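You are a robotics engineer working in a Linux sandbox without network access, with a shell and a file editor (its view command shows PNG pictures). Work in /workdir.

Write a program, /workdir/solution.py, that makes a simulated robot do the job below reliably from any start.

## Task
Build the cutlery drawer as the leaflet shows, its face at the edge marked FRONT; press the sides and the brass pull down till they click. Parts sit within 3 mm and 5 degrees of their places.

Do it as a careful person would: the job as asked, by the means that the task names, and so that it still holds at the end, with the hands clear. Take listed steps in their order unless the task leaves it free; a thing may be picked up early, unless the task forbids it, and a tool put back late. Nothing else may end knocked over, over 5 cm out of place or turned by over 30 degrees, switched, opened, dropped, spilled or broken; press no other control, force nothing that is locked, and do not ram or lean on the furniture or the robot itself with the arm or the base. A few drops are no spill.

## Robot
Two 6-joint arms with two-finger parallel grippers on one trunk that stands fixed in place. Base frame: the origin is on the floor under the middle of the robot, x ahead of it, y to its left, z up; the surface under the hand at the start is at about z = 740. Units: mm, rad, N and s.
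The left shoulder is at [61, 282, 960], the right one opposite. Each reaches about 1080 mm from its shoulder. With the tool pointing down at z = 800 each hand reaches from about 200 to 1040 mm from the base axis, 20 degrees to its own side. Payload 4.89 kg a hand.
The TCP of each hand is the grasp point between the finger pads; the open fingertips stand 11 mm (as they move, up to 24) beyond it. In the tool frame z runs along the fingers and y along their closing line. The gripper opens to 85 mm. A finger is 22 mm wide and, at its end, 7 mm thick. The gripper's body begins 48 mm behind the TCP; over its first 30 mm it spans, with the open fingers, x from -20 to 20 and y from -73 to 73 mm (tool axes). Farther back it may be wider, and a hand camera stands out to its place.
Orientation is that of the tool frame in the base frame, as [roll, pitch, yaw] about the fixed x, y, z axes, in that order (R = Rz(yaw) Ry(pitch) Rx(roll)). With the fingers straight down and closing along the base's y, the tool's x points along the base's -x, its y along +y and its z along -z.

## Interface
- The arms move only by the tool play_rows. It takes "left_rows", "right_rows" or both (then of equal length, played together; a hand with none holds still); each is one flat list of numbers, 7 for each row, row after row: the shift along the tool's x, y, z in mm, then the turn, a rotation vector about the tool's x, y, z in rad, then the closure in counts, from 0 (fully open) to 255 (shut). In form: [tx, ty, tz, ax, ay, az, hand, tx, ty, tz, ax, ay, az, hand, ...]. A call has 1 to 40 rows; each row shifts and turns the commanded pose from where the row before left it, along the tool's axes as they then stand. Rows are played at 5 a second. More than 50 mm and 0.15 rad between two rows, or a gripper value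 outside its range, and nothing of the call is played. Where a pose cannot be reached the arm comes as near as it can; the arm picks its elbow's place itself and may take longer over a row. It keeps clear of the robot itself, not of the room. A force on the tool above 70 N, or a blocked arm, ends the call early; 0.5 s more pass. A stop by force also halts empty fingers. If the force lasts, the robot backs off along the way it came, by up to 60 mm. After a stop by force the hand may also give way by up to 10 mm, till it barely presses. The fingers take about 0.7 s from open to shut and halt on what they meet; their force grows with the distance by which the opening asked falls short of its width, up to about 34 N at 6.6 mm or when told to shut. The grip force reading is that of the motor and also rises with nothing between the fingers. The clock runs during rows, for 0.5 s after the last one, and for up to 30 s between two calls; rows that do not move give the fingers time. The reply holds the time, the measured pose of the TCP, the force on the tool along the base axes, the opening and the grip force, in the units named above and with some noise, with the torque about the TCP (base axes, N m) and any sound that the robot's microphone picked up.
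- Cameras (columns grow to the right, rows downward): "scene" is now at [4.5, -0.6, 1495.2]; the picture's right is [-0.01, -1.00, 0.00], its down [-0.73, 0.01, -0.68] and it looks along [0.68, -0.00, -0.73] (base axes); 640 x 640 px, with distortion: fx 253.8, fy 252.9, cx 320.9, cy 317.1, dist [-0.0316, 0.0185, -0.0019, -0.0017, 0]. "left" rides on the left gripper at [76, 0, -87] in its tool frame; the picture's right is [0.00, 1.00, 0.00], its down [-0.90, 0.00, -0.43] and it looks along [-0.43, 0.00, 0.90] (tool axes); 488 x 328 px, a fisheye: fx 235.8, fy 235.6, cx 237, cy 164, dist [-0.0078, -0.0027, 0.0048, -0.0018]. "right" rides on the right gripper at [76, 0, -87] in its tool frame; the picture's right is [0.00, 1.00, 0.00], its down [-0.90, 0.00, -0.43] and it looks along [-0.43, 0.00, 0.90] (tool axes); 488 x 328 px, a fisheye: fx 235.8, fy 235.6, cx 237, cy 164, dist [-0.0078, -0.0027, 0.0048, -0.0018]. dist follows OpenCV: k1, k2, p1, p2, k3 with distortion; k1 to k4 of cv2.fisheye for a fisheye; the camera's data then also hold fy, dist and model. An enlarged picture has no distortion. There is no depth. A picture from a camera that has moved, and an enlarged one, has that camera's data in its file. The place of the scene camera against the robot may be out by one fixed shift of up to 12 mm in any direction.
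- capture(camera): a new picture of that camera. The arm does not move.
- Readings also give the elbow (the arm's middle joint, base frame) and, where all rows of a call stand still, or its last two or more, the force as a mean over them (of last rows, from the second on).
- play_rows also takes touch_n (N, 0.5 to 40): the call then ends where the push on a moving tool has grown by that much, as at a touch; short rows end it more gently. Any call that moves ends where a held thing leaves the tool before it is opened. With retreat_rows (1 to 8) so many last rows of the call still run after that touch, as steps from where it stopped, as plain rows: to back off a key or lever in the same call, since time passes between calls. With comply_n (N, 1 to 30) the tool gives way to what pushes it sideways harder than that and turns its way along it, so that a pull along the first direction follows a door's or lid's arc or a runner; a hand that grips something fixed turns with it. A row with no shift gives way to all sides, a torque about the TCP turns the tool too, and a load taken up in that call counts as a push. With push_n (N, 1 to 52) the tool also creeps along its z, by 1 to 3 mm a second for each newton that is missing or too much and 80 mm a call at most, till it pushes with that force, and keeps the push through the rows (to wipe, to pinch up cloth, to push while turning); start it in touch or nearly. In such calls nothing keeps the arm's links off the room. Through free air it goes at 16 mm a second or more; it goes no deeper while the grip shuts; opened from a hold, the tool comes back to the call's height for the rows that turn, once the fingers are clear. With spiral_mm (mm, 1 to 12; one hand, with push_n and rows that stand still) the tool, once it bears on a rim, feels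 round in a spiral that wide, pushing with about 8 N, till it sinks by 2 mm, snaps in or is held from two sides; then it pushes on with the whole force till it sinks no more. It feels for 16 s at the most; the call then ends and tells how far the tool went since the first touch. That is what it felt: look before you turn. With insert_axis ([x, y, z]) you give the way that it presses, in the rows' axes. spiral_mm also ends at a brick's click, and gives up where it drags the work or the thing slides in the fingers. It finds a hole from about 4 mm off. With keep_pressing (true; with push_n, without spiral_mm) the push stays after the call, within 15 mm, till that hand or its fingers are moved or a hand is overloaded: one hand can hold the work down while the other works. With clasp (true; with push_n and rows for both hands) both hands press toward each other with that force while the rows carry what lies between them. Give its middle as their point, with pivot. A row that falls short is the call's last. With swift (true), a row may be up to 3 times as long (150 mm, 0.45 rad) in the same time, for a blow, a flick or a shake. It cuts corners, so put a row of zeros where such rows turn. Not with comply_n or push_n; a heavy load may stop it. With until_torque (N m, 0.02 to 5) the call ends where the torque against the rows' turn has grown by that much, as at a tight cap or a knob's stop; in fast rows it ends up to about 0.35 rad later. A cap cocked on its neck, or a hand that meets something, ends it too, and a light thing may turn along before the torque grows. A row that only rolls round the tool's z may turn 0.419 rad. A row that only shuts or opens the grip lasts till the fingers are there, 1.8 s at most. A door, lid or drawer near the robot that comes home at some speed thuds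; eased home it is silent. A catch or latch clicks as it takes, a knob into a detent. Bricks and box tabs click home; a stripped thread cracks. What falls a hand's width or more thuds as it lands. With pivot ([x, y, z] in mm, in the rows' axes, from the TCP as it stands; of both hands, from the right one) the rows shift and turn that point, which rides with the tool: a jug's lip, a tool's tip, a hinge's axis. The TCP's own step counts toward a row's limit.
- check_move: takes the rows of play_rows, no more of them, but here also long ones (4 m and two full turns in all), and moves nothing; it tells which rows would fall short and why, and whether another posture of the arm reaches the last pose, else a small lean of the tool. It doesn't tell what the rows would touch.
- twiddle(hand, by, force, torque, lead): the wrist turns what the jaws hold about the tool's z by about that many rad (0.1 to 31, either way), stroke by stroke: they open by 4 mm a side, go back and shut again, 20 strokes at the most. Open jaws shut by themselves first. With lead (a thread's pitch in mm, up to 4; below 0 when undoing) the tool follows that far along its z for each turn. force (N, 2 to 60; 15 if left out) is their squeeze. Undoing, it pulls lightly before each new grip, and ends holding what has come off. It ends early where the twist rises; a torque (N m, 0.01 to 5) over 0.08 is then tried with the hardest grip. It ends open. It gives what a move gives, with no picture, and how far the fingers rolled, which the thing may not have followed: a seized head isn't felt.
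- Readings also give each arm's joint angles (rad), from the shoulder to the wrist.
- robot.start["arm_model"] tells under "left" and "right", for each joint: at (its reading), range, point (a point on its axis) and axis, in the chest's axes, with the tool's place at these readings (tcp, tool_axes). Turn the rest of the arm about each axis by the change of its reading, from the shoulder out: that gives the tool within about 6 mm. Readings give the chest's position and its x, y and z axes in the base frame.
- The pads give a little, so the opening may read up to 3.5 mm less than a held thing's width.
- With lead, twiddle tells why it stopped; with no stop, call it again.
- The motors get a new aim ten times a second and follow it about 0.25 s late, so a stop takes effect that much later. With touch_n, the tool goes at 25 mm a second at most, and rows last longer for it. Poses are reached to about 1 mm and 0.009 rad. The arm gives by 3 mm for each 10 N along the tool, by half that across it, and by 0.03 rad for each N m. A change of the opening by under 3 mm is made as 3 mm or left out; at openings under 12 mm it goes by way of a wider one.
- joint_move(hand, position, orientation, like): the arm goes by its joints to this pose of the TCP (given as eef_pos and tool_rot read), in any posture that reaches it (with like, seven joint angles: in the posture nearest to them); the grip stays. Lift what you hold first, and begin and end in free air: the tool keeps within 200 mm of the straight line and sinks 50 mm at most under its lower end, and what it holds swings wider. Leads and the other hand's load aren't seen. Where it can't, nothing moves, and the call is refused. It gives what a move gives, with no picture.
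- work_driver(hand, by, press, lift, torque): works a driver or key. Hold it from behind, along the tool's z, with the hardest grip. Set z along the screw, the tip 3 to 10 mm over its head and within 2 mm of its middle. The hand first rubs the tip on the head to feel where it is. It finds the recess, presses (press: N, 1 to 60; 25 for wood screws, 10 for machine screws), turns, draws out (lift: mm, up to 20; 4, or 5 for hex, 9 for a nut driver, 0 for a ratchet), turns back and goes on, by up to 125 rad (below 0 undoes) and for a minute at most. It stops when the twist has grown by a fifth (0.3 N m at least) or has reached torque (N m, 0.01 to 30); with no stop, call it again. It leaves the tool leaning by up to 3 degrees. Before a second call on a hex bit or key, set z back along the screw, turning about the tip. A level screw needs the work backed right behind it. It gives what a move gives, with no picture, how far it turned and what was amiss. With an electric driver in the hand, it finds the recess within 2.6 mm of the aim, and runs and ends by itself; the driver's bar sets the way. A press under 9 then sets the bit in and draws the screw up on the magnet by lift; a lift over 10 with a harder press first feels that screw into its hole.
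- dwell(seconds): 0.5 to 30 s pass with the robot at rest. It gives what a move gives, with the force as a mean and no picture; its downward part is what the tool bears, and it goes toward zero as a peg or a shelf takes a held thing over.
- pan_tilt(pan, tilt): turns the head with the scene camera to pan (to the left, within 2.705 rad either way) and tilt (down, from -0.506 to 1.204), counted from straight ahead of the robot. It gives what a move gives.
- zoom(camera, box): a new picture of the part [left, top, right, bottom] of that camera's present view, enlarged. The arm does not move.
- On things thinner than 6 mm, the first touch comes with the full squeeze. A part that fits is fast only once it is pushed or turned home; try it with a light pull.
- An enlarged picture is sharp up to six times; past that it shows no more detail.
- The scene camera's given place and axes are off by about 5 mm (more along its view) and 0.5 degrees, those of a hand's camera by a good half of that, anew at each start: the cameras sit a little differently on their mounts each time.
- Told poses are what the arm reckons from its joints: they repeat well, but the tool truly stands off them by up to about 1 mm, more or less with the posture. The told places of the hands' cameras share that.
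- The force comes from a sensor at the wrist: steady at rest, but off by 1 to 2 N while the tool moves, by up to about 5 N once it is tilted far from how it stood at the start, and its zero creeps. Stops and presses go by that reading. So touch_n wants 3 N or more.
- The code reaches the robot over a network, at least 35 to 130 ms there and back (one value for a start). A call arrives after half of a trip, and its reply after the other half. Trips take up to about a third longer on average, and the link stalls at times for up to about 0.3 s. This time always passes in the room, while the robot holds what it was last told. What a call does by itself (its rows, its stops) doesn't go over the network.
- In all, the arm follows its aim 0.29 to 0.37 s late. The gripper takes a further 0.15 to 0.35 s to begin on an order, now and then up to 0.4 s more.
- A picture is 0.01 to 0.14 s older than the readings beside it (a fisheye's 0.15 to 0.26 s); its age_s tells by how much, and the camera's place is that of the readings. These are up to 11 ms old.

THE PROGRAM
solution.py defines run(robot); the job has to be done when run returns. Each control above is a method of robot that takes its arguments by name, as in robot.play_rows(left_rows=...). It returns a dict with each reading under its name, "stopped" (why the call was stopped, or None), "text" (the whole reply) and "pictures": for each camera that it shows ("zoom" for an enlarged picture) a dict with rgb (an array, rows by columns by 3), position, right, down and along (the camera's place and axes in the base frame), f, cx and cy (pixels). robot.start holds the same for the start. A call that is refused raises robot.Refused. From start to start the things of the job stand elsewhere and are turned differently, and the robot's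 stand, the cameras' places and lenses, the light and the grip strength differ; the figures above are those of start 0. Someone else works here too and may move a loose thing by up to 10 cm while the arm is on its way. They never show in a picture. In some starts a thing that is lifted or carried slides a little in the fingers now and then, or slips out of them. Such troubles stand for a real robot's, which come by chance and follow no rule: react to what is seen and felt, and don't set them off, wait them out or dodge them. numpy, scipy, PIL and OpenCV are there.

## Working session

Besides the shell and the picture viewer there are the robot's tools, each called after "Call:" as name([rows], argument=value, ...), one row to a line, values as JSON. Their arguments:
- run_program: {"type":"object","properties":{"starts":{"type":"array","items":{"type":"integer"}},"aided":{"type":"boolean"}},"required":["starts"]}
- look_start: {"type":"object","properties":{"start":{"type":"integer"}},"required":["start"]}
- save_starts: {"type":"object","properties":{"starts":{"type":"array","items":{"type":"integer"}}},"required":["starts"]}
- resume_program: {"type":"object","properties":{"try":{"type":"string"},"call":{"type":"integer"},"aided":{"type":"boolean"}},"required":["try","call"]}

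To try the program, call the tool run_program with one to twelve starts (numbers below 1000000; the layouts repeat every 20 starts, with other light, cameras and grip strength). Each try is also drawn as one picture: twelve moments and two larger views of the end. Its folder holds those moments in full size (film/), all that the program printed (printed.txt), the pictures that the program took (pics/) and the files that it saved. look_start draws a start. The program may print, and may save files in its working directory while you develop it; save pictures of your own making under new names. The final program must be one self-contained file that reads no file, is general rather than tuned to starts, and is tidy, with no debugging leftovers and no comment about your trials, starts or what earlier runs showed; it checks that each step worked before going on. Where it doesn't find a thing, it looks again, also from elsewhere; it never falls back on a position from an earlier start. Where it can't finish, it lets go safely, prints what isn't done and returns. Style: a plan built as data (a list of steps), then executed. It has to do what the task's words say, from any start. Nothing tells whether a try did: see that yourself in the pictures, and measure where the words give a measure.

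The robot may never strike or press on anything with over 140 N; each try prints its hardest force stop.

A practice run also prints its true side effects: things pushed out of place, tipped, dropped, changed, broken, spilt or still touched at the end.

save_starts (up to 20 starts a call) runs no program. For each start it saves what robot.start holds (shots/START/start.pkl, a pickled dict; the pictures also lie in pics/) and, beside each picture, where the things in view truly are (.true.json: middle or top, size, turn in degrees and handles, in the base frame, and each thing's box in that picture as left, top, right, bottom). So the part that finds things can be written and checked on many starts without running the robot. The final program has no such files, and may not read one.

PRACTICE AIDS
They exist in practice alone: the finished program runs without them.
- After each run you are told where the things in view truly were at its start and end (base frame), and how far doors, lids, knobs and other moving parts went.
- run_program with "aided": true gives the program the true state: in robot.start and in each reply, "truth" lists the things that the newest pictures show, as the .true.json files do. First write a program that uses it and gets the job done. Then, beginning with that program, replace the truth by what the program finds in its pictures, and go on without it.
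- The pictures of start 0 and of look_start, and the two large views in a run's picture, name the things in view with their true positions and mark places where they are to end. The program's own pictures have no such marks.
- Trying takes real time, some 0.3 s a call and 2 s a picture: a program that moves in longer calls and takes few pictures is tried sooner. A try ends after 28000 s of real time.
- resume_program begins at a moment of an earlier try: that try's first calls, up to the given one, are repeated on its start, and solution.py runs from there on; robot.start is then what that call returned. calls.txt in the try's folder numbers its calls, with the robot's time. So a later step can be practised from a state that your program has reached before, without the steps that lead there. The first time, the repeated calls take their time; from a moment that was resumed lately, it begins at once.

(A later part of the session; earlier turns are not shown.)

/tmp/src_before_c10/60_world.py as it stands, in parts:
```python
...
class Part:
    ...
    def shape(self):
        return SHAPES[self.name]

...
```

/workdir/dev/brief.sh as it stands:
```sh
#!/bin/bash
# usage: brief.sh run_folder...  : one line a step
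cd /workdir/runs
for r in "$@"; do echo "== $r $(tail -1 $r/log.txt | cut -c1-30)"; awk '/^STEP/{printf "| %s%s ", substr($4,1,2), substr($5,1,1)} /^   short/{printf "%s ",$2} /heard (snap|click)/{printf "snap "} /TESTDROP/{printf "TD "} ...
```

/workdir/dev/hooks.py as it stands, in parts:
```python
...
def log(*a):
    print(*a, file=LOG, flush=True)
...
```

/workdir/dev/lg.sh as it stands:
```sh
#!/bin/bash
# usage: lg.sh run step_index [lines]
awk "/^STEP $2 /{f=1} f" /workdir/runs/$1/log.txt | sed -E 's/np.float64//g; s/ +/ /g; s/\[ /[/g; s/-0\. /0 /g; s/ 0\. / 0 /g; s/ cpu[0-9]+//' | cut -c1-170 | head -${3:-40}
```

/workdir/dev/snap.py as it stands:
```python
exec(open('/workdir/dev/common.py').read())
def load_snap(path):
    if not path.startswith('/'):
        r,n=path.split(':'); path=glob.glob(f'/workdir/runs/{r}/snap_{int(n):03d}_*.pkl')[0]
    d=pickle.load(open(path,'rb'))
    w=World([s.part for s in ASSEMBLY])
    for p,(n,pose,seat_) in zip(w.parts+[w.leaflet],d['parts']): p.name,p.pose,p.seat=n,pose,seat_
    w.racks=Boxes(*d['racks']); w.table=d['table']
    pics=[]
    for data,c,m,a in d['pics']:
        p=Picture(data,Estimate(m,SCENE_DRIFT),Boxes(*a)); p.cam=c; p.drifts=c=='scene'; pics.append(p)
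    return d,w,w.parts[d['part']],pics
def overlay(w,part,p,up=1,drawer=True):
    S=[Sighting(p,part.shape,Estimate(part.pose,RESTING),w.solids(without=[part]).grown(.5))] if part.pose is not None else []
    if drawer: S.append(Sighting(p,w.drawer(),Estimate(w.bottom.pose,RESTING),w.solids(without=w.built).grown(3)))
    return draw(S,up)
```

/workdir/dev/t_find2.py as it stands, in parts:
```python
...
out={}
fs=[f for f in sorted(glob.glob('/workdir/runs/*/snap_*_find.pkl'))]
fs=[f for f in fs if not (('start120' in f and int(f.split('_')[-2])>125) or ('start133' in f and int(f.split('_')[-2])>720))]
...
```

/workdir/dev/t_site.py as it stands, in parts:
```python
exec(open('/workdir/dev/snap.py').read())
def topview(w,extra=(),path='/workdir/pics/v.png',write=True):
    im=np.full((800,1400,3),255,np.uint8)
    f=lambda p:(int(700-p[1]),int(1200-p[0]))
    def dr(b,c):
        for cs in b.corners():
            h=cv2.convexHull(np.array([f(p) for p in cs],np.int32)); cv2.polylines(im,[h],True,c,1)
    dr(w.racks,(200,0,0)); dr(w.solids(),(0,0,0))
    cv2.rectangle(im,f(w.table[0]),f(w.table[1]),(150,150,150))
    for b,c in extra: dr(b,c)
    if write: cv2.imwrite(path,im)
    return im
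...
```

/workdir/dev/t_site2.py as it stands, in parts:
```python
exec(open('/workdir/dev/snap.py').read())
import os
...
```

Call:
run_program(starts=[20,21,22,23,24,25,26,27,28,29])

```text
start 20: the program ran to its end; ended at 2241 s after 1090 calls; force stops 0; side effects: none; picture: runs/028_start20/film.png
truly, at the start (base frame, mm): drawer bottom middle [842.0, 29.0, 746.0], turned -90.0 degrees; inner front middle [725.0, -295.0, 784.0], turned -90.0 degrees; drawer back middle [770.0, -295.0, 784.0], turned -90.0 degrees; cross divider middle [620.0, -49.0, 762.0], turned 67.0 degrees; long divider middle [815.0, 310.0, 772.0], turned 0.0 degrees; long divider middle [815.0, 348.0, 772.0], turned 0.0 degrees; long divider middle [815.0, 386.0, 772.0], turned 0.0 degrees; short divider middle [769.0, 424.0, 772.0], turned 0.0 degrees; short divider middle [861.0, 424.0, 772.0], turned 0.0 degrees; drawer face middle [832.0, -295.0, 797.0], turned -90.0 degrees; top till middle [1065.0, -342.0, 751.0], turned -63.0 degrees; left drawer side middle [815.0, 269.0, 779.0], turned -90.0 degrees; right drawer side middle [815.0, 225.0, 779.0], turned -90.0 degrees; edge pull middle [960.0, 338.0, 748.0], turned 96.0 degrees
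truly, at the end (base frame, mm): drawer bottom middle [710.0, 33.0, 746.0], turned -101.0 degrees; inner front middle [589.0, 57.0, 786.0], turned -101.0 degrees; drawer back middle [832.0, 11.0, 786.0], turned -101.0 degrees; cross divider middle [768.0, 23.0, 774.0], turned -101.0 degrees; long divider middle [689.0, 97.0, 774.0], turned -10.0 degrees; long divider middle [679.0, 40.0, 774.0], turned -11.0 degrees; long divider middle [669.0, -17.0, 774.0], turned -11.0 degrees; short divider middle [807.0, 55.0, 774.0], turned -10.0 degrees; short divider middle [794.0, -11.0, 813.0], turned -21.0 degrees; drawer face middle [832.0, -301.0, 797.0], turned -89.0 degrees; top till middle [1065.0, -342.0, 751.0], turned -63.0 degrees; left drawer side middle [733.0, 154.0, 782.0], turned -101.0 degrees; right drawer side middle [688.0, -87.0, 782.0], turned -101.0 degrees; edge pull middle [960.0, 338.0, 748.0], turned 96.0 degrees
Given up: the short divider isn't where it was. Not done: building in the short divider, building in the face, building in the pull, building in the till, making sure of the catches.

start 21: the program ran to its end; ended at 1508 s after 881 calls; force stops 0; side effects: none; picture: runs/028_start21/film.png
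truly, at the start (base frame, mm): drawer bottom middle [852.0, 54.0, 746.0], turned 90.0 degrees; inner front middle [775.0, -245.0, 784.0], turned -90.0 degrees; drawer back middle [820.0, -245.0, 784.0], turned -90.0 degrees; cross divider middle [660.0, -167.0, 762.0], turned -74.0 degrees; long divider middle [865.0, 360.0, 772.0], turned 0.0 degrees; long divider middle [865.0, 398.0, 772.0], turned 0.0 degrees; long divider middle [865.0, 436.0, 772.0], turned 0.0 degrees; short divider middle [819.0, 474.0, 772.0], turned 0.0 degrees; short divider middle [911.0, 474.0, 772.0], turned 0.0 degrees; drawer face middle [882.0, -245.0, 797.0], turned -90.0 degrees; top till middle [1107.0, -232.0, 751.0], turned 157.0 degrees; left drawer side middle [865.0, 319.0, 779.0], turned -90.0 degrees; right drawer side middle [865.0, 275.0, 779.0], turned -90.0 degrees; edge pull middle [1070.0, 344.0, 748.0], turned -2.0 degrees
truly, at the end (base frame, mm): drawer bottom middle [739.0, 65.0, 746.0], turned 91.0 degrees; inner front middle [863.0, 66.0, 786.0], turned 91.0 degrees; drawer back middle [616.0, 63.0, 786.0], turned 91.0 degrees; cross divider middle [681.0, 63.0, 774.0], turned 91.0 degrees; long divider middle [773.0, 6.0, 774.0], turned 1.0 degrees; long divider middle [772.0, 64.0, 774.0], turned 1.0 degrees; long divider middle [771.0, 122.0, 774.0], turned -179.0 degrees; short divider middle [649.0, 24.0, 774.0], turned 1.0 degrees; short divider middle [648.0, 102.0, 774.0], turned 1.0 degrees; drawer face middle [796.0, -113.0, 761.0], turned -179.0 degrees; top till middle [1107.0, -232.0, 751.0], turned 157.0 degrees; left drawer side middle [741.0, -58.0, 781.0], turned 91.0 degrees; right drawer side middle [738.0, 188.0, 781.0], turned 91.0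 degrees; edge pull middle [1070.0, 344.0, 748.0], turned -2.0 degrees
Given up: the face isn't where it was. Not done: building in the face, building in the pull, building in the till, making sure of the catches.

start 22: the program ran to its end; ended at 1498 s after 738 calls; force stops 0; side effects: none; picture: runs/028_start22/film.png
truly, at the start (base frame, mm): drawer bottom middle [630.0, -107.0, 746.0], turned -8.0 degrees; inner front middle [675.0, -445.0, 784.0], turned -90.0 degrees; drawer back middle [720.0, -445.0, 784.0], turned -90.0 degrees; cross divider middle [546.0, -435.0, 762.0], turned 107.0 degrees; long divider middle [765.0, 160.0, 772.0], turned 0.0 degrees; long divider middle [765.0, 198.0, 772.0], turned 0.0 degrees; long divider middle [765.0, 236.0, 772.0], turned 0.0 degrees; short divider middle [719.0, 274.0, 772.0], turned 0.0 degrees; short divider middle [811.0, 274.0, 772.0], turned 0.0 degrees; drawer face middle [782.0, -445.0, 797.0], turned -90.0 degrees; top till middle [1009.0, -401.0, 751.0], turned -19.0 degrees; left drawer side middle [765.0, 119.0, 779.0], turned -90.0 degrees; right drawer side middle [765.0, 75.0, 779.0], turned -90.0 degrees; edge pull middle [863.0, -85.0, 748.0], turned -108.0 degrees
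truly, at the end (base frame, mm): drawer bottom middle [631.0, -107.0, 746.0], turned -8.0 degrees; inner front middle [614.0, -229.0, 786.0], turned -8.0 degrees; drawer back middle [649.0, 15.0, 786.0], turned -8.0 degrees; cross divider middle [639.0, -49.0, 774.0], turned -8.0 degrees; long divider middle [569.0, -131.0, 774.0], turned -98.0 degrees; long divider middle [680.0, -82.0, 792.0], turned -75.0 degrees; long divider middle [627.0, -139.0, 774.0], turned -98.0 degrees; short divider middle [719.0, 274.0, 772.0], turned 0.0 degrees; short divider middle [811.0, 274.0, 772.0], turned 0.0 degrees; drawer face middle [782.0, -445.0, 797.0], turned -90.0 degrees; top till middle [1009.0, -401.0, 751.0], turned -19.0 degrees; left drawer side middle [509.0, -90.0, 782.0], turned -8.0 degrees; right drawer side middle [753.0, -124.0, 782.0], turned -8.0 degrees; edge pull middle [863.0, -85.0, 748.0], turned -108.0 degrees
Given up: the long divider isn't to be seen. Not done: building in the long divider, building in the short divider, building in the short divider, building in the face, building in the pull, building in the till, making sure of the catches.

start 23: the program ran to its end; ended at 2357 s after 1290 calls; force stops 0; side effects: none; picture: runs/028_start23/film.png
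truly, at the start (base frame, mm): drawer bottom middle [888.0, -49.0, 746.0], turned 178.0 degrees; inner front middle [775.0, -395.0, 784.0], turned -90.0 degrees; drawer back middle [820.0, -395.0, 784.0], turned -90.0 degrees; cross divider middle [667.0, -134.0, 762.0], turned -117.0 degrees; long divider middle [865.0, 210.0, 772.0], turned 0.0 degrees; long divider middle [865.0, 248.0, 772.0], turned 0.0 degrees; long divider middle [865.0, 286.0, 772.0], turned 0.0 degrees; short divider middle [819.0, 324.0, 772.0], turned 0.0 degrees; short divider middle [911.0, 324.0, 772.0], turned 0.0 degrees; drawer face middle [882.0, -395.0, 797.0], turned -90.0 degrees; top till middle [1106.0, -342.0, 751.0], turned 36.0 degrees; left drawer side middle [865.0, 169.0, 779.0], turned -90.0 degrees; right drawer side middle [865.0, 125.0, 779.0], turned -90.0 degrees; edge pull middle [861.0, 440.0, 748.0], turned -165.0 degrees
truly, at the end (base frame, mm): drawer bottom middle [740.0, -94.0, 746.0], turned 175.0 degrees; inner front middle [750.0, 28.0, 786.0], turned 175.0 degrees; drawer back middle [730.0, -217.0, 786.0], turned 175.0 degrees; cross divider middle [735.0, -152.0, 774.0], turned 175.0 degrees; long divider middle [800.0, -67.0, 774.0], turned -95.0 degrees; long divider middle [743.0, -62.0, 774.0], turned -95.0 degrees; long divider middle [685.0, -58.0, 774.0], turned -95.0 degrees; short divider middle [771.0, -188.0, 774.0], turned 86.0 degrees; short divider middle [694.0, -182.0, 774.0], turned 86.0 degrees; drawer face middle [751.0, 39.0, 790.0], turned 175.0 degrees; top till middle [1106.0, -342.0, 751.0], turned 36.0 degrees; left drawer side middle [863.0, -104.0, 781.0], turned 175.0 degrees; right drawer side middle [617.0, -85.0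, 782.0], turned 175.0 degrees; edge pull middle [875.0, 307.0, 758.0], turned -180.0 degrees
Given up: no hand can take the pull to its seat. Not done: building in the pull, building in the till, making sure of the catches.

start 24: the program ran to its end; ended at 1045 s after 645 calls; force stops 0; side effects: none; picture: runs/028_start24/film.png
truly, at the start (base frame, mm): drawer bottom middle [834.0, -102.0, 746.0], turned -92.0 degrees; inner front middle [775.0, -445.0, 784.0], turned -90.0 degrees; drawer back middle [820.0, -445.0, 784.0], turned -90.0 degrees; cross divider middle [864.0, -257.0, 762.0], turned -4.0 degrees; long divider middle [865.0, 160.0, 772.0], turned 0.0 degrees; long divider middle [865.0, 198.0, 772.0], turned 0.0 degrees; long divider middle [865.0, 236.0, 772.0], turned 0.0 degrees; short divider middle [819.0, 274.0, 772.0], turned 0.0 degrees; short divider middle [911.0, 274.0, 772.0], turned 0.0 degrees; drawer face middle [936.0, -435.0, 787.0], turned 93.0 degrees; top till middle [1025.0, -521.0, 751.0], turned -87.0 degrees; left drawer side middle [865.0, 119.0, 779.0], turned -90.0 degrees; right drawer side middle [865.0, 75.0, 779.0], turned -90.0 degrees; edge pull middle [873.0, 358.0, 748.0], turned 84.0 degrees
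truly, at the end (base frame, mm): drawer bottom middle [653.0, -59.0, 746.0], turned -136.0 degrees; inner front middle [567.0, 29.0, 786.0], turned -136.0 degrees; drawer back middle [739.0, -147.0, 786.0], turned -136.0 degrees; cross divider middle [693.0, -101.0, 774.0], turned -136.0 degrees; long divider middle [672.0, 5.0, 774.0], turned -46.0 degrees; long divider middle [631.0, -36.0, 774.0], turned -46.0 degrees; long divider middle [589.0, -77.0, 774.0], turned -46.0 degrees; short divider middle [744.0, -97.0, 774.0], turned -45.0 degrees; short divider middle [688.0, -151.0, 774.0], turned -45.0 degrees; drawer face middle [560.0, 37.0, 790.0], turned -136.0 degrees; top till middle [712.0, -123.0, 808.0], turned -136.0 degrees; left drawer side middle [741.0, 27.0, 782.0], turned -136.0 degrees; right drawer side middle [565.0, -145.0, 782.0], turned -136.0 degrees; edge pull middle [545.0, 52.0, 829.0], turned -136.0 degrees

start 25: the program ran to its end; ended at 2876 s after 1212 calls; force stops 0; side effects: dr face on the floor; picture: runs/028_start25/film.png
truly, at the start (base frame, mm): drawer bottom middle [804.0, -21.0, 746.0], turned -87.0 degrees; inner front middle [675.0, -345.0, 784.0], turned -90.0 degrees; drawer back middle [720.0, -345.0, 784.0], turned -90.0 degrees; cross divider middle [535.0, -127.0, 762.0], turned 87.0 degrees; long divider middle [765.0, 260.0, 772.0], turned 0.0 degrees; long divider middle [765.0, 298.0, 772.0], turned 0.0 degrees; long divider middle [765.0, 336.0, 772.0], turned 0.0 degrees; short divider middle [719.0, 374.0, 772.0], turned 0.0 degrees; short divider middle [811.0, 374.0, 772.0], turned 0.0 degrees; drawer face middle [782.0, -345.0, 797.0], turned -90.0 degrees; top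 till middle [935.0, -387.0, 751.0], turned 158.0 degrees; left drawer side middle [765.0, 219.0, 779.0], turned -90.0 degrees; right drawer side middle [765.0, 175.0, 779.0], turned -90.0 degrees; edge pull middle [956.0, 201.0, 748.0], turned 111.0 degrees
truly, at the end (base frame, mm): drawer bottom middle [616.0, -23.0, 746.0], turned -96.0 degrees; inner front middle [494.0, -11.0, 786.0], turned -96.0 degrees; drawer back middle [738.0, -35.0, 786.0], turned 84.0 degrees; cross divider middle [674.0, -28.0, 774.0], turned -96.0 degrees; long divider middle [589.0, 38.0, 774.0], turned -6.0 degrees; long divider middle [584.0, -20.0, 774.0], turned 174.0 degrees; long divider middle [578.0, -78.0, 774.0], turned -6.0 degrees; short divider middle [710.0, 7.0, 774.0], turned -6.0 degrees; short divider middle [702.0, -70.0, 774.0], turned 174.0 degrees; drawer face middle [103.0, 453.0, 16.0], turned 92.0 degrees; top till middle [935.0, -387.0, 751.0], turned 158.0 degrees; left drawer side middle [629.0, 99.0, 782.0], turned -96.0 degrees; right drawer side middle [604.0, -145.0, 782.0], turned -96.0 degrees; edge pull middle [956.0, 201.0, 748.0], turned 111.0 degrees
Given up: no hand can take the face to its seat. Not done: building in the face, building in the pull, building in the till, making sure of the catches.

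start 26: the program ran to its end; ended at 1224 s after 605 calls; force stops 0; side effects: none; picture: runs/028_start26/film.png
truly, at the start (base frame, mm): drawer bottom middle [772.0, -73.0, 746.0], turned -83.0 degrees; inner front middle [675.0, -395.0, 784.0], turned -90.0 degrees; drawer back middle [720.0, -395.0, 784.0], turned -90.0 degrees; cross divider middle [616.0, -174.0, 772.0], turned -145.0 degrees; long divider middle [765.0, 210.0, 772.0], turned 0.0 degrees; long divider middle [765.0, 248.0, 772.0], turned 0.0 degrees; long divider middle [765.0, 286.0, 772.0], turned 0.0 degrees; short divider middle [719.0, 324.0, 772.0], turned 0.0 degrees; short divider middle [811.0, 324.0, 772.0], turned 0.0 degrees; drawer face middle [782.0, -395.0, 797.0], turned -90.0 degrees; top till middle [941.0, -440.0, 751.0], turned -94.0 degrees; left drawer side middle [765.0, 169.0, 779.0], turned -90.0 degrees; right drawer side middle [765.0, 125.0, 779.0], turned -90.0 degrees; edge pull middle [1011.0, 216.0, 748.0], turned 98.0 degrees
truly, at the end (base frame, mm): drawer bottom middle [679.0, -91.0, 746.0], turned -80.0 degrees; inner front middle [558.0, -112.0, 786.0], turned 100.0 degrees; drawer back middle [800.0, -71.0, 786.0], turned -80.0 degrees; cross divider middle [736.0, -82.0, 774.0], turned -80.0 degrees; long divider middle [637.0, -39.0, 774.0], turned 10.0 degrees; long divider middle [657.0, -154.0, 774.0], turned 10.0 degrees; long divider middle [647.0, -97.0, 774.0], turned 10.0 degrees; short divider middle [761.0, -38.0, 774.0], turned 10.0 degrees; short divider middle [775.0, -114.0, 774.0], turned 10.0 degrees; drawer face middle [626.0, -340.0, 783.0], turned -158.0 degrees; top till middle [941.0, -440.0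, 751.0], turned -94.0 degrees; left drawer side middle [658.0, 30.0, 782.0], turned -80.0 degrees; right drawer side middle [699.0, -213.0, 782.0], turned -80.0 degrees; edge pull middle [1011.0, 216.0, 748.0], turned 98.0 degrees
Given up: no hand can take the face to its seat. Not done: building in the face, building in the pull, building in the till, making sure of the catches.

start 27: the program ran to its end; ended at 3014 s after 1387 calls; force stops 3, the hardest at 87 N; side effects: none; picture: runs/028_start27/film.png
truly, at the start (base frame, mm): drawer bottom middle [609.0, 91.0, 746.0], turned -90.0 degrees; inner front middle [625.0, -245.0, 784.0], turned -90.0 degrees; drawer back middle [670.0, -245.0, 784.0], turned -90.0 degrees; cross divider middle [599.0, -78.0, 762.0], turned -169.0 degrees; long divider middle [715.0, 360.0, 772.0], turned 0.0 degrees; long divider middle [715.0, 398.0, 772.0], turned 0.0 degrees; long divider middle [715.0, 436.0, 772.0], turned 0.0 degrees; short divider middle [669.0, 474.0, 772.0], turned 0.0 degrees; short divider middle [761.0, 474.0, 772.0], turned 0.0 degrees; drawer face middle [732.0, -245.0, 797.0], turned -90.0 degrees; top till middle [832.0, -288.0, 751.0], turned 90.0 degrees; left drawer side middle [715.0, 319.0, 779.0], turned -90.0 degrees; right drawer side middle [715.0, 275.0, 779.0], turned -90.0 degrees; edge pull middle [838.0, 11.0, 748.0], turned 152.0 degrees
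truly, at the end (base frame, mm): drawer bottom middle [606.0, 70.0, 746.0], turned -89.0 degrees; inner front middle [483.0, 67.0, 786.0], turned -89.0 degrees; drawer back middle [729.0, 73.0, 786.0], turned 91.0 degrees; cross divider middle [664.0, 72.0, 774.0], turned -89.0 degrees; long divider middle [572.0, 127.0, 774.0], turned 1.0 degrees; long divider middle [574.0, 69.0, 774.0], turned 1.0 degrees; long divider middle [575.0, 11.0, 774.0], turned 2.0 degrees; short divider middle [695.0, 112.0, 774.0], turned 1.0 degrees; short divider middle [756.0, 197.0, 761.0], turned -78.0 degrees; drawer face middle [732.0, -245.0, 797.0], turned -90.0 degrees; top till middle [832.0, -288.0, 751.0], turned 90.0 degrees; left drawer side middle [603.0, 193.0, 782.0], turned -89.0 degrees; right drawer side middle [609.0, -53.0, 782.0], turned -89.0 degrees; edge pull middle [888.0, 22.0, 748.0], turned 170.0 degrees
Given up: the short divider isn't to be seen. Not done: building in the short divider, building in the face, building in the pull, building in the till, making sure of the catches.

start 28: the program ran to its end; ended at 524 s after 268 calls; force stops 0; side effects: none; picture: runs/028_start28/film.png
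truly, at the start (base frame, mm): drawer bottom middle [694.0, -77.0, 746.0], turned 99.0 degrees; inner front middle [725.0, -395.0, 784.0], turned -90.0 degrees; drawer back middle [770.0, -395.0, 784.0], turned -90.0 degrees; cross divider middle [726.0, -234.0, 762.0], turned -179.0 degrees; long divider middle [815.0, 210.0, 772.0], turned 0.0 degrees; long divider middle [815.0, 248.0, 772.0], turned 0.0 degrees; long divider middle [815.0, 286.0, 772.0], turned 0.0 degrees; short divider middle [769.0, 324.0, 772.0], turned 0.0 degrees; short divider middle [861.0, 324.0, 772.0], turned 0.0 degrees; drawer face middle [898.0, -395.0, 787.0], turned 87.0 degrees; top till middle [1068.0, -407.0, 751.0], turned 96.0 degrees; left drawer side middle [815.0, 169.0, 779.0], turned -90.0 degrees; right drawer side middle [815.0, 125.0, 779.0], turned -90.0 degrees; edge pull middle [920.0, -75.0, 748.0], turned -153.0 degrees
truly, at the end (base frame, mm): drawer bottom middle [695.0, -95.0, 746.0], turned 99.0 degrees; inner front middle [725.0, -395.0, 784.0], turned -90.0 degrees; drawer back middle [770.0, -395.0, 784.0], turned -90.0 degrees; cross divider middle [714.0, 420.0, 762.0], turned -178.0 degrees; long divider middle [815.0, 212.0, 773.0], turned 0.0 degrees; long divider middle [815.0, 248.0, 772.0], turned 0.0 degrees; long divider middle [815.0, 286.0, 772.0], turned 0.0 degrees; short divider middle [769.0, 324.0, 772.0], turned 0.0 degrees; short divider middle [861.0, 324.0, 772.0], turned 0.0 degrees; drawer face middle [854.0, -454.0, 787.0], turned 87.0 degrees; top till middle [1068.0, -407.0, 751.0], turned 96.0 degrees; left drawer side middle [824.0, 169.0, 772.0], turned -90.0 degrees; right drawer side middle [815.0, 122.0, 780.0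], turned -90.0 degrees; edge pull middle [614.0, 246.0, 748.0], turned -65.0 degrees
Given up: no hand can take the left side to its seat. Not done: building in the left side, building in the right side, building in the inner front, building in the back, building in the cross divider, building in the long divider, building in the long divider, building in the long divider, building in the short divider, building in the short divider, building in the face, building in the pull, building in the till, making sure of the catches.

start 29: the program ran to its end; ended at 2178 s after 1040 calls; force stops 0; side effects: none; picture: runs/028_start29/film.png
truly, at the start (base frame, mm): drawer bottom middle [689.0, 104.0, 746.0], turned -94.0 degrees; inner front middle [625.0, -245.0, 784.0], turned -90.0 degrees; drawer back middle [670.0, -245.0, 784.0], turned -90.0 degrees; cross divider middle [692.0, 50.0, 774.0], turned 167.0 degrees; long divider middle [715.0, 360.0, 772.0], turned 0.0 degrees; long divider middle [715.0, 398.0, 772.0], turned 0.0 degrees; long divider middle [715.0, 436.0, 772.0], turned 0.0 degrees; short divider middle [669.0, 474.0, 772.0], turned 0.0 degrees; short divider middle [761.0, 474.0, 772.0], turned 0.0 degrees; drawer face middle [732.0, -245.0, 797.0], turned -90.0 degrees; top till middle [891.0, -259.0, 751.0], turned -109.0 degrees; left drawer side middle [715.0, 319.0, 779.0], turned -90.0 degrees; right drawer side middle [715.0, 275.0, 779.0], turned -90.0 degrees; edge pull middle [1008.0, 349.0, 748.0], turned 148.0 degrees
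truly, at the end (base frame, mm): drawer bottom middle [667.0, 67.0, 746.0], turned -92.0 degrees; inner front middle [543.0, 71.0, 786.0], turned -92.0 degrees; drawer back middle [790.0, 63.0, 786.0], turned -92.0 degrees; cross divider middle [725.0, 65.0, 774.0], turned -92.0 degrees; long divider middle [636.0, 126.0, 774.0], turned -2.0 degrees; long divider middle [635.0, 68.0, 774.0], turned -2.0 degrees; long divider middle [633.0, 10.0, 774.0], turned -2.0 degrees; short divider middle [759.0, 103.0, 774.0], turned 178.0 degrees; short divider middle [759.0, 131.0, 773.0], turned 178.0 degrees; drawer face middle [732.0, -245.0, 797.0], turned -90.0 degrees; top till middle [891.0, -259.0, 751.0], turned -109.0 degrees; left drawer side middle [670.0, 190.0, 782.0], turned -92.0 degrees; right drawer side middle [663.0, -56.0, 782.0], turned -92.0 degrees; edge pull middle [1008.0, 349.0, 748.0], turned 148.0 degrees
Given up: the short divider isn't to be seen. Not done: building in the short divider, building in the face, building in the pull, building in the till, making sure of the catches.
```

```bash
cd /workdir && ls runs | tail -11 | tr '\n' ' '; echo; bash dev/brief.sh $(ls runs | grep ^028) | sed -E 's/<the [a-z ]+ slipped out of the (left|right) hand>/SLIP/g; s/no hand can take the [a-z ]+ to its seat/nohand/g; s/the [a-z ]+ isn.t where it was/notwhere/g; s/the [a-z ]+ isn.t to be seen/unseen/g; s/the [a-z ]+ stands otherwise than it seemed/otherwise/g'
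```

```text
027_start196 028_start20 028_start21 028_start22 028_start23 028_start24 028_start25 028_start26 028_start27 028_start28 028_start29 
== 028_start20 end 2241 1090 cpu 707.28361475
|  |  set_down drag <the bottom isn't at its site> drag | les TD SLIP find press <the left side stands higher than it seemed> press snap | ris 1.7 press snap | inf 0.1 | ba TD SLIP find 66.0 0.5 | crd -0.1 | lod 0.2 | lod 0.4 | lod THUD TD SLIP find 0.5 | shd 1.0 | shd TD SLIP find <unseen> find <unseen> find <unseen> find <unseen> find <unseen> find <notwhere> |  
== 028_start21 end 1508 881 cpu 313.824136584
|  |  set_down TD drag | les 2.3 press snap | ris TD SLIP find 1.8 press snap | inf 0.2 | ba TD SLIP find 64.4 -0.2 | crd <otherwise> 64.2 64.5 64.4 64.7 64.9 64.6 <the cross divider doesn't go in> 64.7 64.3 65.2 64.8 64.9 65.2 <the cross divider doesn't go in> set_down find 51.6 FORCE FORCE 42.4 snap 65.2 63.8 64.2 63.5 <the cross divider doesn't go in> 0.2 | lod -1.3 | lod TD SLIP find <otherwise> -0.1 | lod TD SLIP find hand_over -0.1 | shd 18.4 -0.0 | shd <notwhere> find 0.4 | fa TD SLIP find hand_over <notwhere> find hand_over <notwhere> find ha
== 028_start22 end 1498 738 cpu 411.115632723
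|  |  | les 1.9 press snap | ris TD SLIP find hand_over 1.4 press snap | inf 0.5 | ba 0.4 | crd -0.0 | lod 0.1 | lod 0.5 | lod SLIP find TD SLIP find <nohand> find <unseen> find <unseen> find <nohand> find <unseen> |  
== 028_start23 end 2357 1290 cpu 518.67621840
|  |  set_down TD drag | les 1.7 press snap | ris 1.7 press snap | inf 63.4 FORCE FORCE 48.2 snap 64.9 0.0 | ba 64.6 64.7 69.0 65.6 6.7 64.0 <the back doesn't go in> 64.7 65.2 69.5 68.9 FORCE FORCE 54.2 snap 65.5 <the back doesn't go in> set_down find 0.5 | crd <notwhere> find 0.1 | lod 0.1 | lod -0.1 | lod -0.1 | shd THUD TD SLIP find hand_over -0.3 | shd TD SLIP find hand_over -0.1 | fa TD SLIP find hand_over <notwhere> find hand_over SLIP find <the left hand was stopped: stopped in row 9 (left hand): the held thing left the tool; the commanded pose is now the measured one> find -0.3 | pu TD SLIP find drag find drag find drag find drag find <no hand
== 028_start24 end 1045 645 cpu 170.11010877
|  |  set_down SLIP find set_down drag | les TD SLIP find 1.8 press snap | ris <notwhere> find 1.3 press snap | inf -0.5 | ba 64.6 0.4 | crd hand_over -0.1 | lod -0.7 | lod -0.4 | lod -0.7 | shd -0.6 | shd -0.9 | fa SLIP find TD SLIP find hand_over -0.3 | pu -0.6 press snap | ti -0.7 |  |  
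== 028_start25 end 2876 1212 cpu 1138.9037439
|  |  set_down drag <the bottom isn't at its site> | les 2.2 press snap | ris 1.6 press snap | inf -0.3 | ba TD SLIP find <unseen> find hand_over <notwhere> hand_over <notwhere> set_down find hand_over 0.2 | crd 0.1 | lod -0.0 | lod TD SLIP find drag find hand_over -1.0 | lod TD SLIP find -0.3 | shd -0.2 | shd TD SLIP find hand_over 0.1 | fa THUD THUD TD SLIP find <unseen> find <unseen> find <nohand> find <unseen> find <unseen> find <nohand> |  
== 028_start26 end 1224 605 cpu 364.69262862
|  |  set_down TD SLIP find set_down drag | les THUD TD SLIP find hand_over <notwhere> find find hand_over 0.6 press snap | ris 1.3 press snap | inf TD SLIP find hand_over 0.4 | ba 0.2 | crd hand_over SLIP find hand_over -0.3 | lod -0.3 | lod 0.1 | lod 0.0 | shd -0.5 | shd -0.2 | fa TD SLIP find hand_over SLIP find hand_over <otherwise> <nohand> find hand_over <otherwise> find hand_over <otherwise> <nohand> |  
== 028_start27 end 3014 1387 cpu 984.03735455
|  |  set_down drag | les THUD TD SLIP find hand_over <notwhere> find find hand_over <notwhere> find find hand_over 1.5 press snap | ris 1.6 press snap | inf 0.0 | ba TD SLIP find hand_over 0.5 | crd 0.0 | lod -0.4 | lod -0.3 | lod 0.3 | shd THUD TD SLIP find drag find drag FORCE find drag FORCE find drag FORCE find <nohand> find drag find hand_over 0.5 | shd TD SLIP find <unseen> find <unseen> find <unseen> find <unseen> find <unseen> find <unseen> |  
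== 028_start28 end 524 268 cpu 166.837986985
|  |  set_down THUD TD SLIP find set_down set_down set_down THUD TD SLIP find set_down drag | les THUD TD SLIP find <nohand> find find find <nohand> find find find <nohand> find find find <nohand> find find find <nohand> find find find <nohand> |  
== 028_start29 end 2178 1040 cpu 643.47893573
|  |  set_down drag | les TD SLIP find 1.6 press snap FORCE FORCE | ris THUD TD SLIP find hand_over <otherwise> hand_over <otherwise> <there is no place to leave the right side> hand_over 1.5 press snap | inf -0.3 | ba TD SLIP find | crd -0.4 | lod 0.2 | lod 5.8 | lod 0.2 | shd SLIP find hand_over 0.8 | shd TD SLIP find <unseen> find <unseen> find <unseen> find <unseen> find <unseen> find <unseen> |  
```

```bash
cd /workdir && python3 - <<'E'
import glob,re,collections
for b in ('022','023','026','027','028'):
    st=collections.defaultdict(lambda:[0,0,0])
    for f in glob.glob(f'runs/{b}_*/log.txt'):
        first=False
        for l in open(f):
            if l.startswith('STEP'): name=' '.join(l.split()[3:]); first=True
            if l.startswith('   short'):
                v=float(l.split()[1])
                if first: st[name][0]+=1; st[name][1]+=v>7; first=False
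                st[name][2]+=v>7
    print(b,{k[:9]:tuple(v) for k,v in st.items()})
E
bash dev/lg.sh 028_start23 4 100 | grep -v "^ drawer\|scores\|confirm"
```

```text
022 {'left side': (12, 3, 6), 'right sid': (9, 0, 0), 'inner fro': (9, 0, 0), 'back': (9, 1, 1), 'cross div': (9, 1, 1), 'long divi': (27, 1, 1), 'short div': (18, 2, 6), 'face': (8, 0, 0), 'pull': (7, 1, 1), 'till': (7, 0, 0)}
023 {'left side': (10, 2, 3), 'right sid': (11, 0, 0), 'inner fro': (11, 1, 1), 'back': (11, 3, 5), 'cross div': (11, 3, 3), 'long divi': (33, 3, 3), 'short div': (22, 3, 3), 'face': (10, 0, 0), 'pull': (10, 0, 0), 'till': (10, 0, 0)}
026 {'left side': (11, 1, 1), 'right sid': (11, 0, 0), 'inner fro': (11, 1, 1), 'back': (11, 0, 0), 'cross div': (11, 0, 0), 'long divi': (33, 2, 2), 'short div': (22, 1, 1), 'face': (11, 0, 0), 'pull': (11, 0, 0), 'till': (11, 0, 0)}
027 {'left side': (10, 0, 0), 'right sid': (10, 0, 0), 'inner fro': (10, 1, 1), 'back': (10, 1, 6), 'cross div': (10, 1, 1), 'long divi': (30, 1, 1), 'short div': (20, 3, 5), 'face': (9, 1, 23), 'pull': (8, 0, 0), 'till': (8, 0, 0)}
028 {'left side': (8, 0, 0), 'right sid': (9, 0, 0), 'inner fro': (9, 1, 3), 'back': (8, 4, 14), 'cross div': (9, 1, 18), 'long divi': (26, 0, 0), 'short div': (13, 1, 1), 'face': (2, 0, 0), 'pull': (1, 0, 0), 'till': (1, 0, 0)}
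STEP 4 #142 inner front
[267s #142] build_in inner front
[267s #142] pick inner front
transfer right 0.3302353615347296
[288s #153] insert right inner front 
 part 0.85 [-0.9 1.3 0.4 -0.2 -2.2 -0.2] err None drawer [1.7 -1.7 1.1] err None
 part 0.77 [0. 0 0.1 -0.1 -0.1 -0.1] err None drawer [-0.5 0.8 -0.1] err None
 reach [-0.5 0 0.3 0.4 -1.7 6.9]
 rim 68 force [-1.7 -0.1 1.8] [0.0, -0.07, 0.03] None
 short 63.4 (0, 0)
 part 0.86 [-0.6 0.2 -0.2 0 2.7 0.1] err None drawer [0.4 -0.5 -0.7] err None
 part 0.78 [0.1 0 -0.2 0 0.1 -0.1] err None drawer [-0.9 0.8 0.1] err None
 reach [-0.2 0.2 0.5 1.3 -4.6 5.3]
 rim 68 force [-1.5 -0.7 1.3] [0.02, -0.09, 0.07] None
 call 180 play_rows | stopped in row 7 (right hand): the force on the tool changed by as much as was asked; the | heard pop
stopped in row 7 (right hand): the force on the tool changed by as much as was asked; the commanded pose now lies on the row's line, as far along as the tool got
 short 48.2 (0, 0)
 call 181 play_rows | | heard snap
 part 0.84 [-0.3 -0.3 0.2 0.1 104.1 -0.5] err None drawer [-0.9 -1.4 -7.5] err None
 part 0.78 [0.1 0 -0.1 0 -0.1 -0.2] err None drawer [-0.5 0.6 -0.8] err None
 reach [-0.4 0.2 -0.2 1.4 -1.6 0.8]
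 rim 68 force [-0.8 2.6 3.6] [0.11, -0.14, -0.14] None
 short 64.9 (0, 1.5)
 part 0.86 [-0.4 0 -2.9 0.1 23.8 -0.2] err None drawer [0.3 -0.5 0.9] err None
 part 0.78 [0.2 0 -0.4 0 0.2 -0.3] err None drawer [-0.3 0.7 -0.2] err None
 reach [-0.3 0.1 0 0.7 0.4 -2. ]
 rim 68 force [-0.1 -0.3 -0.2] [0.0, 0.03, 0.0] None
 short 0.0 (0, -1.5)
[368s #210] secure inner front inner front
[368s #210] inspect inner front 
 part 0.79 [-0.4 -0.3 0.2 -1. -2. 0.6] err None drawer [0.6 -0.2 -0.9] err None
 off [-0.4 -0.4 0.2 -1. -2. 0.5]
STEP 5 #213 back
[370s #213] build_in back
[370s #213] pick back
transfer right 3.4916222555704444
[383s #222] insert right back 
 part 0.82 [1. 0.8 0.5 -0.2 -1.4 -0.4] err None drawer [-0.8 0.4 1.1] err None
 part 0.77 [-0.1 0 0.3 -0.1 -0.4 0 ] err None drawer [0.6 -0.5 -1. ] err None
 reach [-0.7 -0.6 -0.7 0.3 3.8 2. ]
 rim 68 force [-3.2 0.3 2.3] [-0.06, -0.22, 0.01] None
 short 64.6 (0, 0)
 part 0.83 [0 -0.1 -0.2 -0.1 3.3 -0.4] err None drawer [-0.2 0.5 1.2] err None
 part 0.75 [-0.2 0 0.3 -0.1 -0.2 -0.2] err None drawer [0.3 -0.3 -0.3] err None
 reach [0.4 0.1 -0.2 0 0.7 -0.5]
 rim 68 force [-2.1 0.3 2.1] [0.02, -0.11, 0.0] None
 short 64.7 (0, 0)
 part 0.83 [-0.6 0.2 -0.3 0 0 -0.4] err None drawer [-0.6 0.2 1.2] err None
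 part 0.82 [0 0 0.1 -0.1 0 -0.1] err None drawer [-0.1 -0.3 -1.2] err None
 reach [0 -0.5 -0.3 -0.9 1.7 -0.1]
 rim 68 force [-1.8 0.1 9. ] [-0.09, 0.15, -0.07] None
 short 69.0 (0, 1.5)
 part 0.84 [-0.2 -0.3 -0.2 0.1 0.1 -0.4] err None drawer [-0.1 -0.1 0.6] err None
 part 0.78 [0.1 0 0 0.1 -0.1 -0.1] err None drawer [0.3 -0.5 -1.1] err None
 reach [0.1 -0.5 -0.5 -2. 2.7 4.9]
 rim 68 force [1.8 -0.9 3.9] [0.0, 0.29, 0.0] None
 short 65.6 (0, -1.5)
 part 0.83 [1.2 0.2 -0.1 0.2 -17.7 -0.4] err None drawer [0 0.8 1. ] err None
 part 0.78 [-0.1 0 0.2 0.1 -0.1 -0.1] err None drawer [0.2 -0.7 -1.6] err None
 reach [-0.4 0 0 1.6 4.5 3.7]
 rim 68 force [-0.1 -0.3 0.3] [-0.02, -0.02, 0.03] None
 short 6.7 (2, 0)
 part 0.82 [-2.1 0 -6.1 0.2 -3. -0.1] err None drawer [-0.9 0.7 2. ] err None
 part 0.62 [-0.1 0 0.1 0.2 0.1 0 ] err None drawer [0.5 -0.5 -0.5] err None
 reach [-0.5 -0.7 0.8 1.7 -1.5 -3.6]
 rim 68 force [-1.3 -0.5 3.6] [0.02, -0.25, -0.03] None
 short 64.0 (-2, 0)
SETBACK the back doesn't go in
[486s #302] get_clear
[487s #303] build_in back
```

```bash
cd /workdir && export OMP_NUM_THREADS=1 OPENBLAS_NUM_THREADS=1 && cat > dev/t_show.py <<'E'
# montage of the pictures of find-snaps: RUN:CALL[:i,j]
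exec(open('/workdir/dev/snap.py').read())
ims=[]
for a in sys.argv[1:]:
    r,n,*idx=a.split(':')
    d,w,part,pics=load_snap(f'{r}:{n}')
    for i in (map(int,idx[0].split(',')) if idx else [1]):
        im=np.ascontiguousarray(overlay(w,part,pics[i],1,False) if part.pose is not None else pics[i].rgb)
        s=480/max(im.shape[:2]); im=cv2.resize(im,None,fx=s,fy=s); o=np.zeros((480,480,3),np.uint8); o[:im.shape[0],:im.shape[1]]=im[:480,:480]
        cv2.putText(o,f'{r[-7:]}:{n}:{i}',(4,16),0,0.55,(255,255,0),2); ims.append(o)
while len(ims)%3: ims.append(np.zeros((480,480,3),np.uint8))
cv2.imwrite('/workdir/pics/v.png',np.vstack([np.hstack(ims[i:i+3]) for i in range(0,len(ims),3)])[...,::-1])
E
for a in "20 11" "22 9" "27 11" "29 11"; do set -- $a; echo "== $1"; bash dev/lg.sh 028_start$1 $2 400 | awk '/TESTDROP/{f=1} f' | grep -v get_clear | head -14; done; for s in 20 22 27 29; do ls runs/028_start$s | grep find | sed 's/snap_//; s/_find.pkl//' | sort -n | tr '\n' ' '; echo; done
```

```text
== 20
 TESTDROP short divider [793.92 -20.72 866.9 ] opening 0.0
SETBACK the short divider slipped out of the left hand
[632s #410] build_in short divider
[632s #410] find short divider
[632s #410] look_for short divider 
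 found [((0.35), 3), ((0.33), 0), ((0.45), 15)]
 at [626.8 -15.78 833.21] up [0.03 0.12 0.99] err None
 found [((0.36), 6), ((0.32), -2), ((0.4), 21)]
 at [659.64 27.49 844.09] up [-0.01 -0.03 1. ] err None
 found [((0.29), -11), ((0.29), -10), ((0.36), 13)]
 at [659.65 27.51 844.08] up [-0.01 -0.03 1. ] err None
 found [((0.33), 0), ((0.29), -13), ((0.34), 5)]
 at [659.93 27.56 843.86] up [0 -0.03 1. ] err None
[717s #451] look_for short divider 
== 22
 TESTDROP long divider [696.1 -98.13 866.4 ] opening 0.0
SETBACK the long divider slipped out of the left hand
[582s #335] build_in long divider
 drawer 0.61
[587s #338] find long divider
[587s #338] look_for long divider 
 found [((0.1), -101), None, ((0.54), 87)]
 at [618.2 -136.33 785.47] up [0 0.01 1. ] err None
 found [((0.1), -173), ((0.19), -88), ((0.43), 68)]
 at [562.65 -128.39 783.06] up [0 0.02 1. ] err None
 found [((0.09), -182), ((0.16), -158), ((0.4), 79)]
 at [530.99 -119.42 820.92] up [0 0.05 1. ] err None
 found [((0.1), -189), ((0.14), -216), ((0.53), 285)]
 at [620.72 -138.9 782.35] up [0. 0.01 1. ] err None
== 27
 TESTDROP short divider [723.66 209.92 864.8 ] opening 0.0
SETBACK the short divider slipped out of the left hand
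[1371s #686] build_in short divider
[1371s #686] find short divider
[1371s #686] look_for short divider 
 found [((0.14), -21), ((0.32), 0), ((0.51), 22)]
 at [570.2 66.46 838.79] up [0.01 -0.06 1. ] err None
 found [((0.11), -27), ((0.32), -2), ((0.41), 25)]
 at [562.45 116.8 845.19] up [0. -0.01 1. ] err None
 found [((0.11), -27), ((0.28), -12), ((0.47), 54)]
 at [570.02 12.67 842.45] up [0. 0 1.] err None
 found [((0.13), -26), ((0.28), -13), ((0.45), 65)]
 at [570.76 12.28 841.64] up [0.01 -0.02 1. ] err None
[1441s #723] look_for short divider 
== 29
 TESTDROP short divider [757.13 70.8 867.7 ] opening 0.0
SETBACK the short divider slipped out of the left hand
[869s #483] build_in short divider
[869s #483] find short divider
[869s #483] look_for short divider 
 found [((0.05), -38), ((0.34), 1), ((0.48), 20)]
 at [640.27 9.88 822.84] up [-0.03 -0.08 1. ] err None
 found [((0.07), -58), ((0.26), -10), ((0.38), 15)]
 at [640.37 8.67 822.69] up [-0.02 -0.02 1. ] err None
 found [((0.09), -76), ((0.25), -17), ((0.42), 38)]
 at [597.65 63.14 845.09] up [0.04 0.09 1. ] err None
 found [((0.08), -97), ((0.25), -22), ((0.38), 28)]
 at [640.02 8.6 823.04] up [0 -0.02 1. ] err None
[945s #519] look_for short divider 
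091 187 332 419 424 432 438 457 461 465 471 488 493 497 505 522 529 535 541 548 555 560 564 580 584 588 593 611 617 621 625 640 646 652 657 667 672 677 683 701 705 711 715 732 736 742 748 765 771 777 782 786 790 794 798 817 821 825 831 848 853 858 862 879 883 889 894 905 909 913 917 940 944 951 958 982 989 996 1002 1020 1027 1031 1035 1039 1045 1051 1055 1076 1081 
040 044 051 112 321 342 346 353 359 363 367 374 379 396 401 407 413 432 436 443 449 468 472 479 486 493 497 505 513 541 545 552 557 577 582 589 595 605 609 616 622 643 647 654 660 682 686 693 700 720 724 729 736 
038 044 095 108 112 126 130 265 451 455 464 471 491 495 508 520 524 530 536 556 560 566 572 585 597 601 615 691 695 703 709 732 736 740 747 769 774 780 786 805 809 815 821 825 829 836 842 860 865 872 879 910 916 922 928 937 941 948 952 969 974 979 984 1003 1007 1013 1017 1034 1039 1046 1053 1057 1062 1069 1075 1094 1098 1106 1112 1135 1141 1145 1151 1178 1182 1187 1193 1214 1218 1222 1226 1252 1257 1263 1269 1290 1294 1300 1306 1331 1335 1342 1349 1369 1373 1379 1385 
038 042 088 143 266 406 488 492 500 506 524 528 533 539 555 560 566 572 593 597 603 609 613 617 623 629 647 651 656 661 675 679 685 691 712 717 723 729 737 742 749 755 773 777 784 791 807 811 817 822 842 847 854 860 864 869 876 883 934 938 945 951 991 995 1001 1006 
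```

```bash
cd /workdir && export OMP_NUM_THREADS=1 OPENBLAS_NUM_THREADS=1 && python3 dev/t_show.py 028_start20:419:1,2 028_start22:342:1 028_start27:691:1,2 028_start29:488:1
```

```text
(no output)
```

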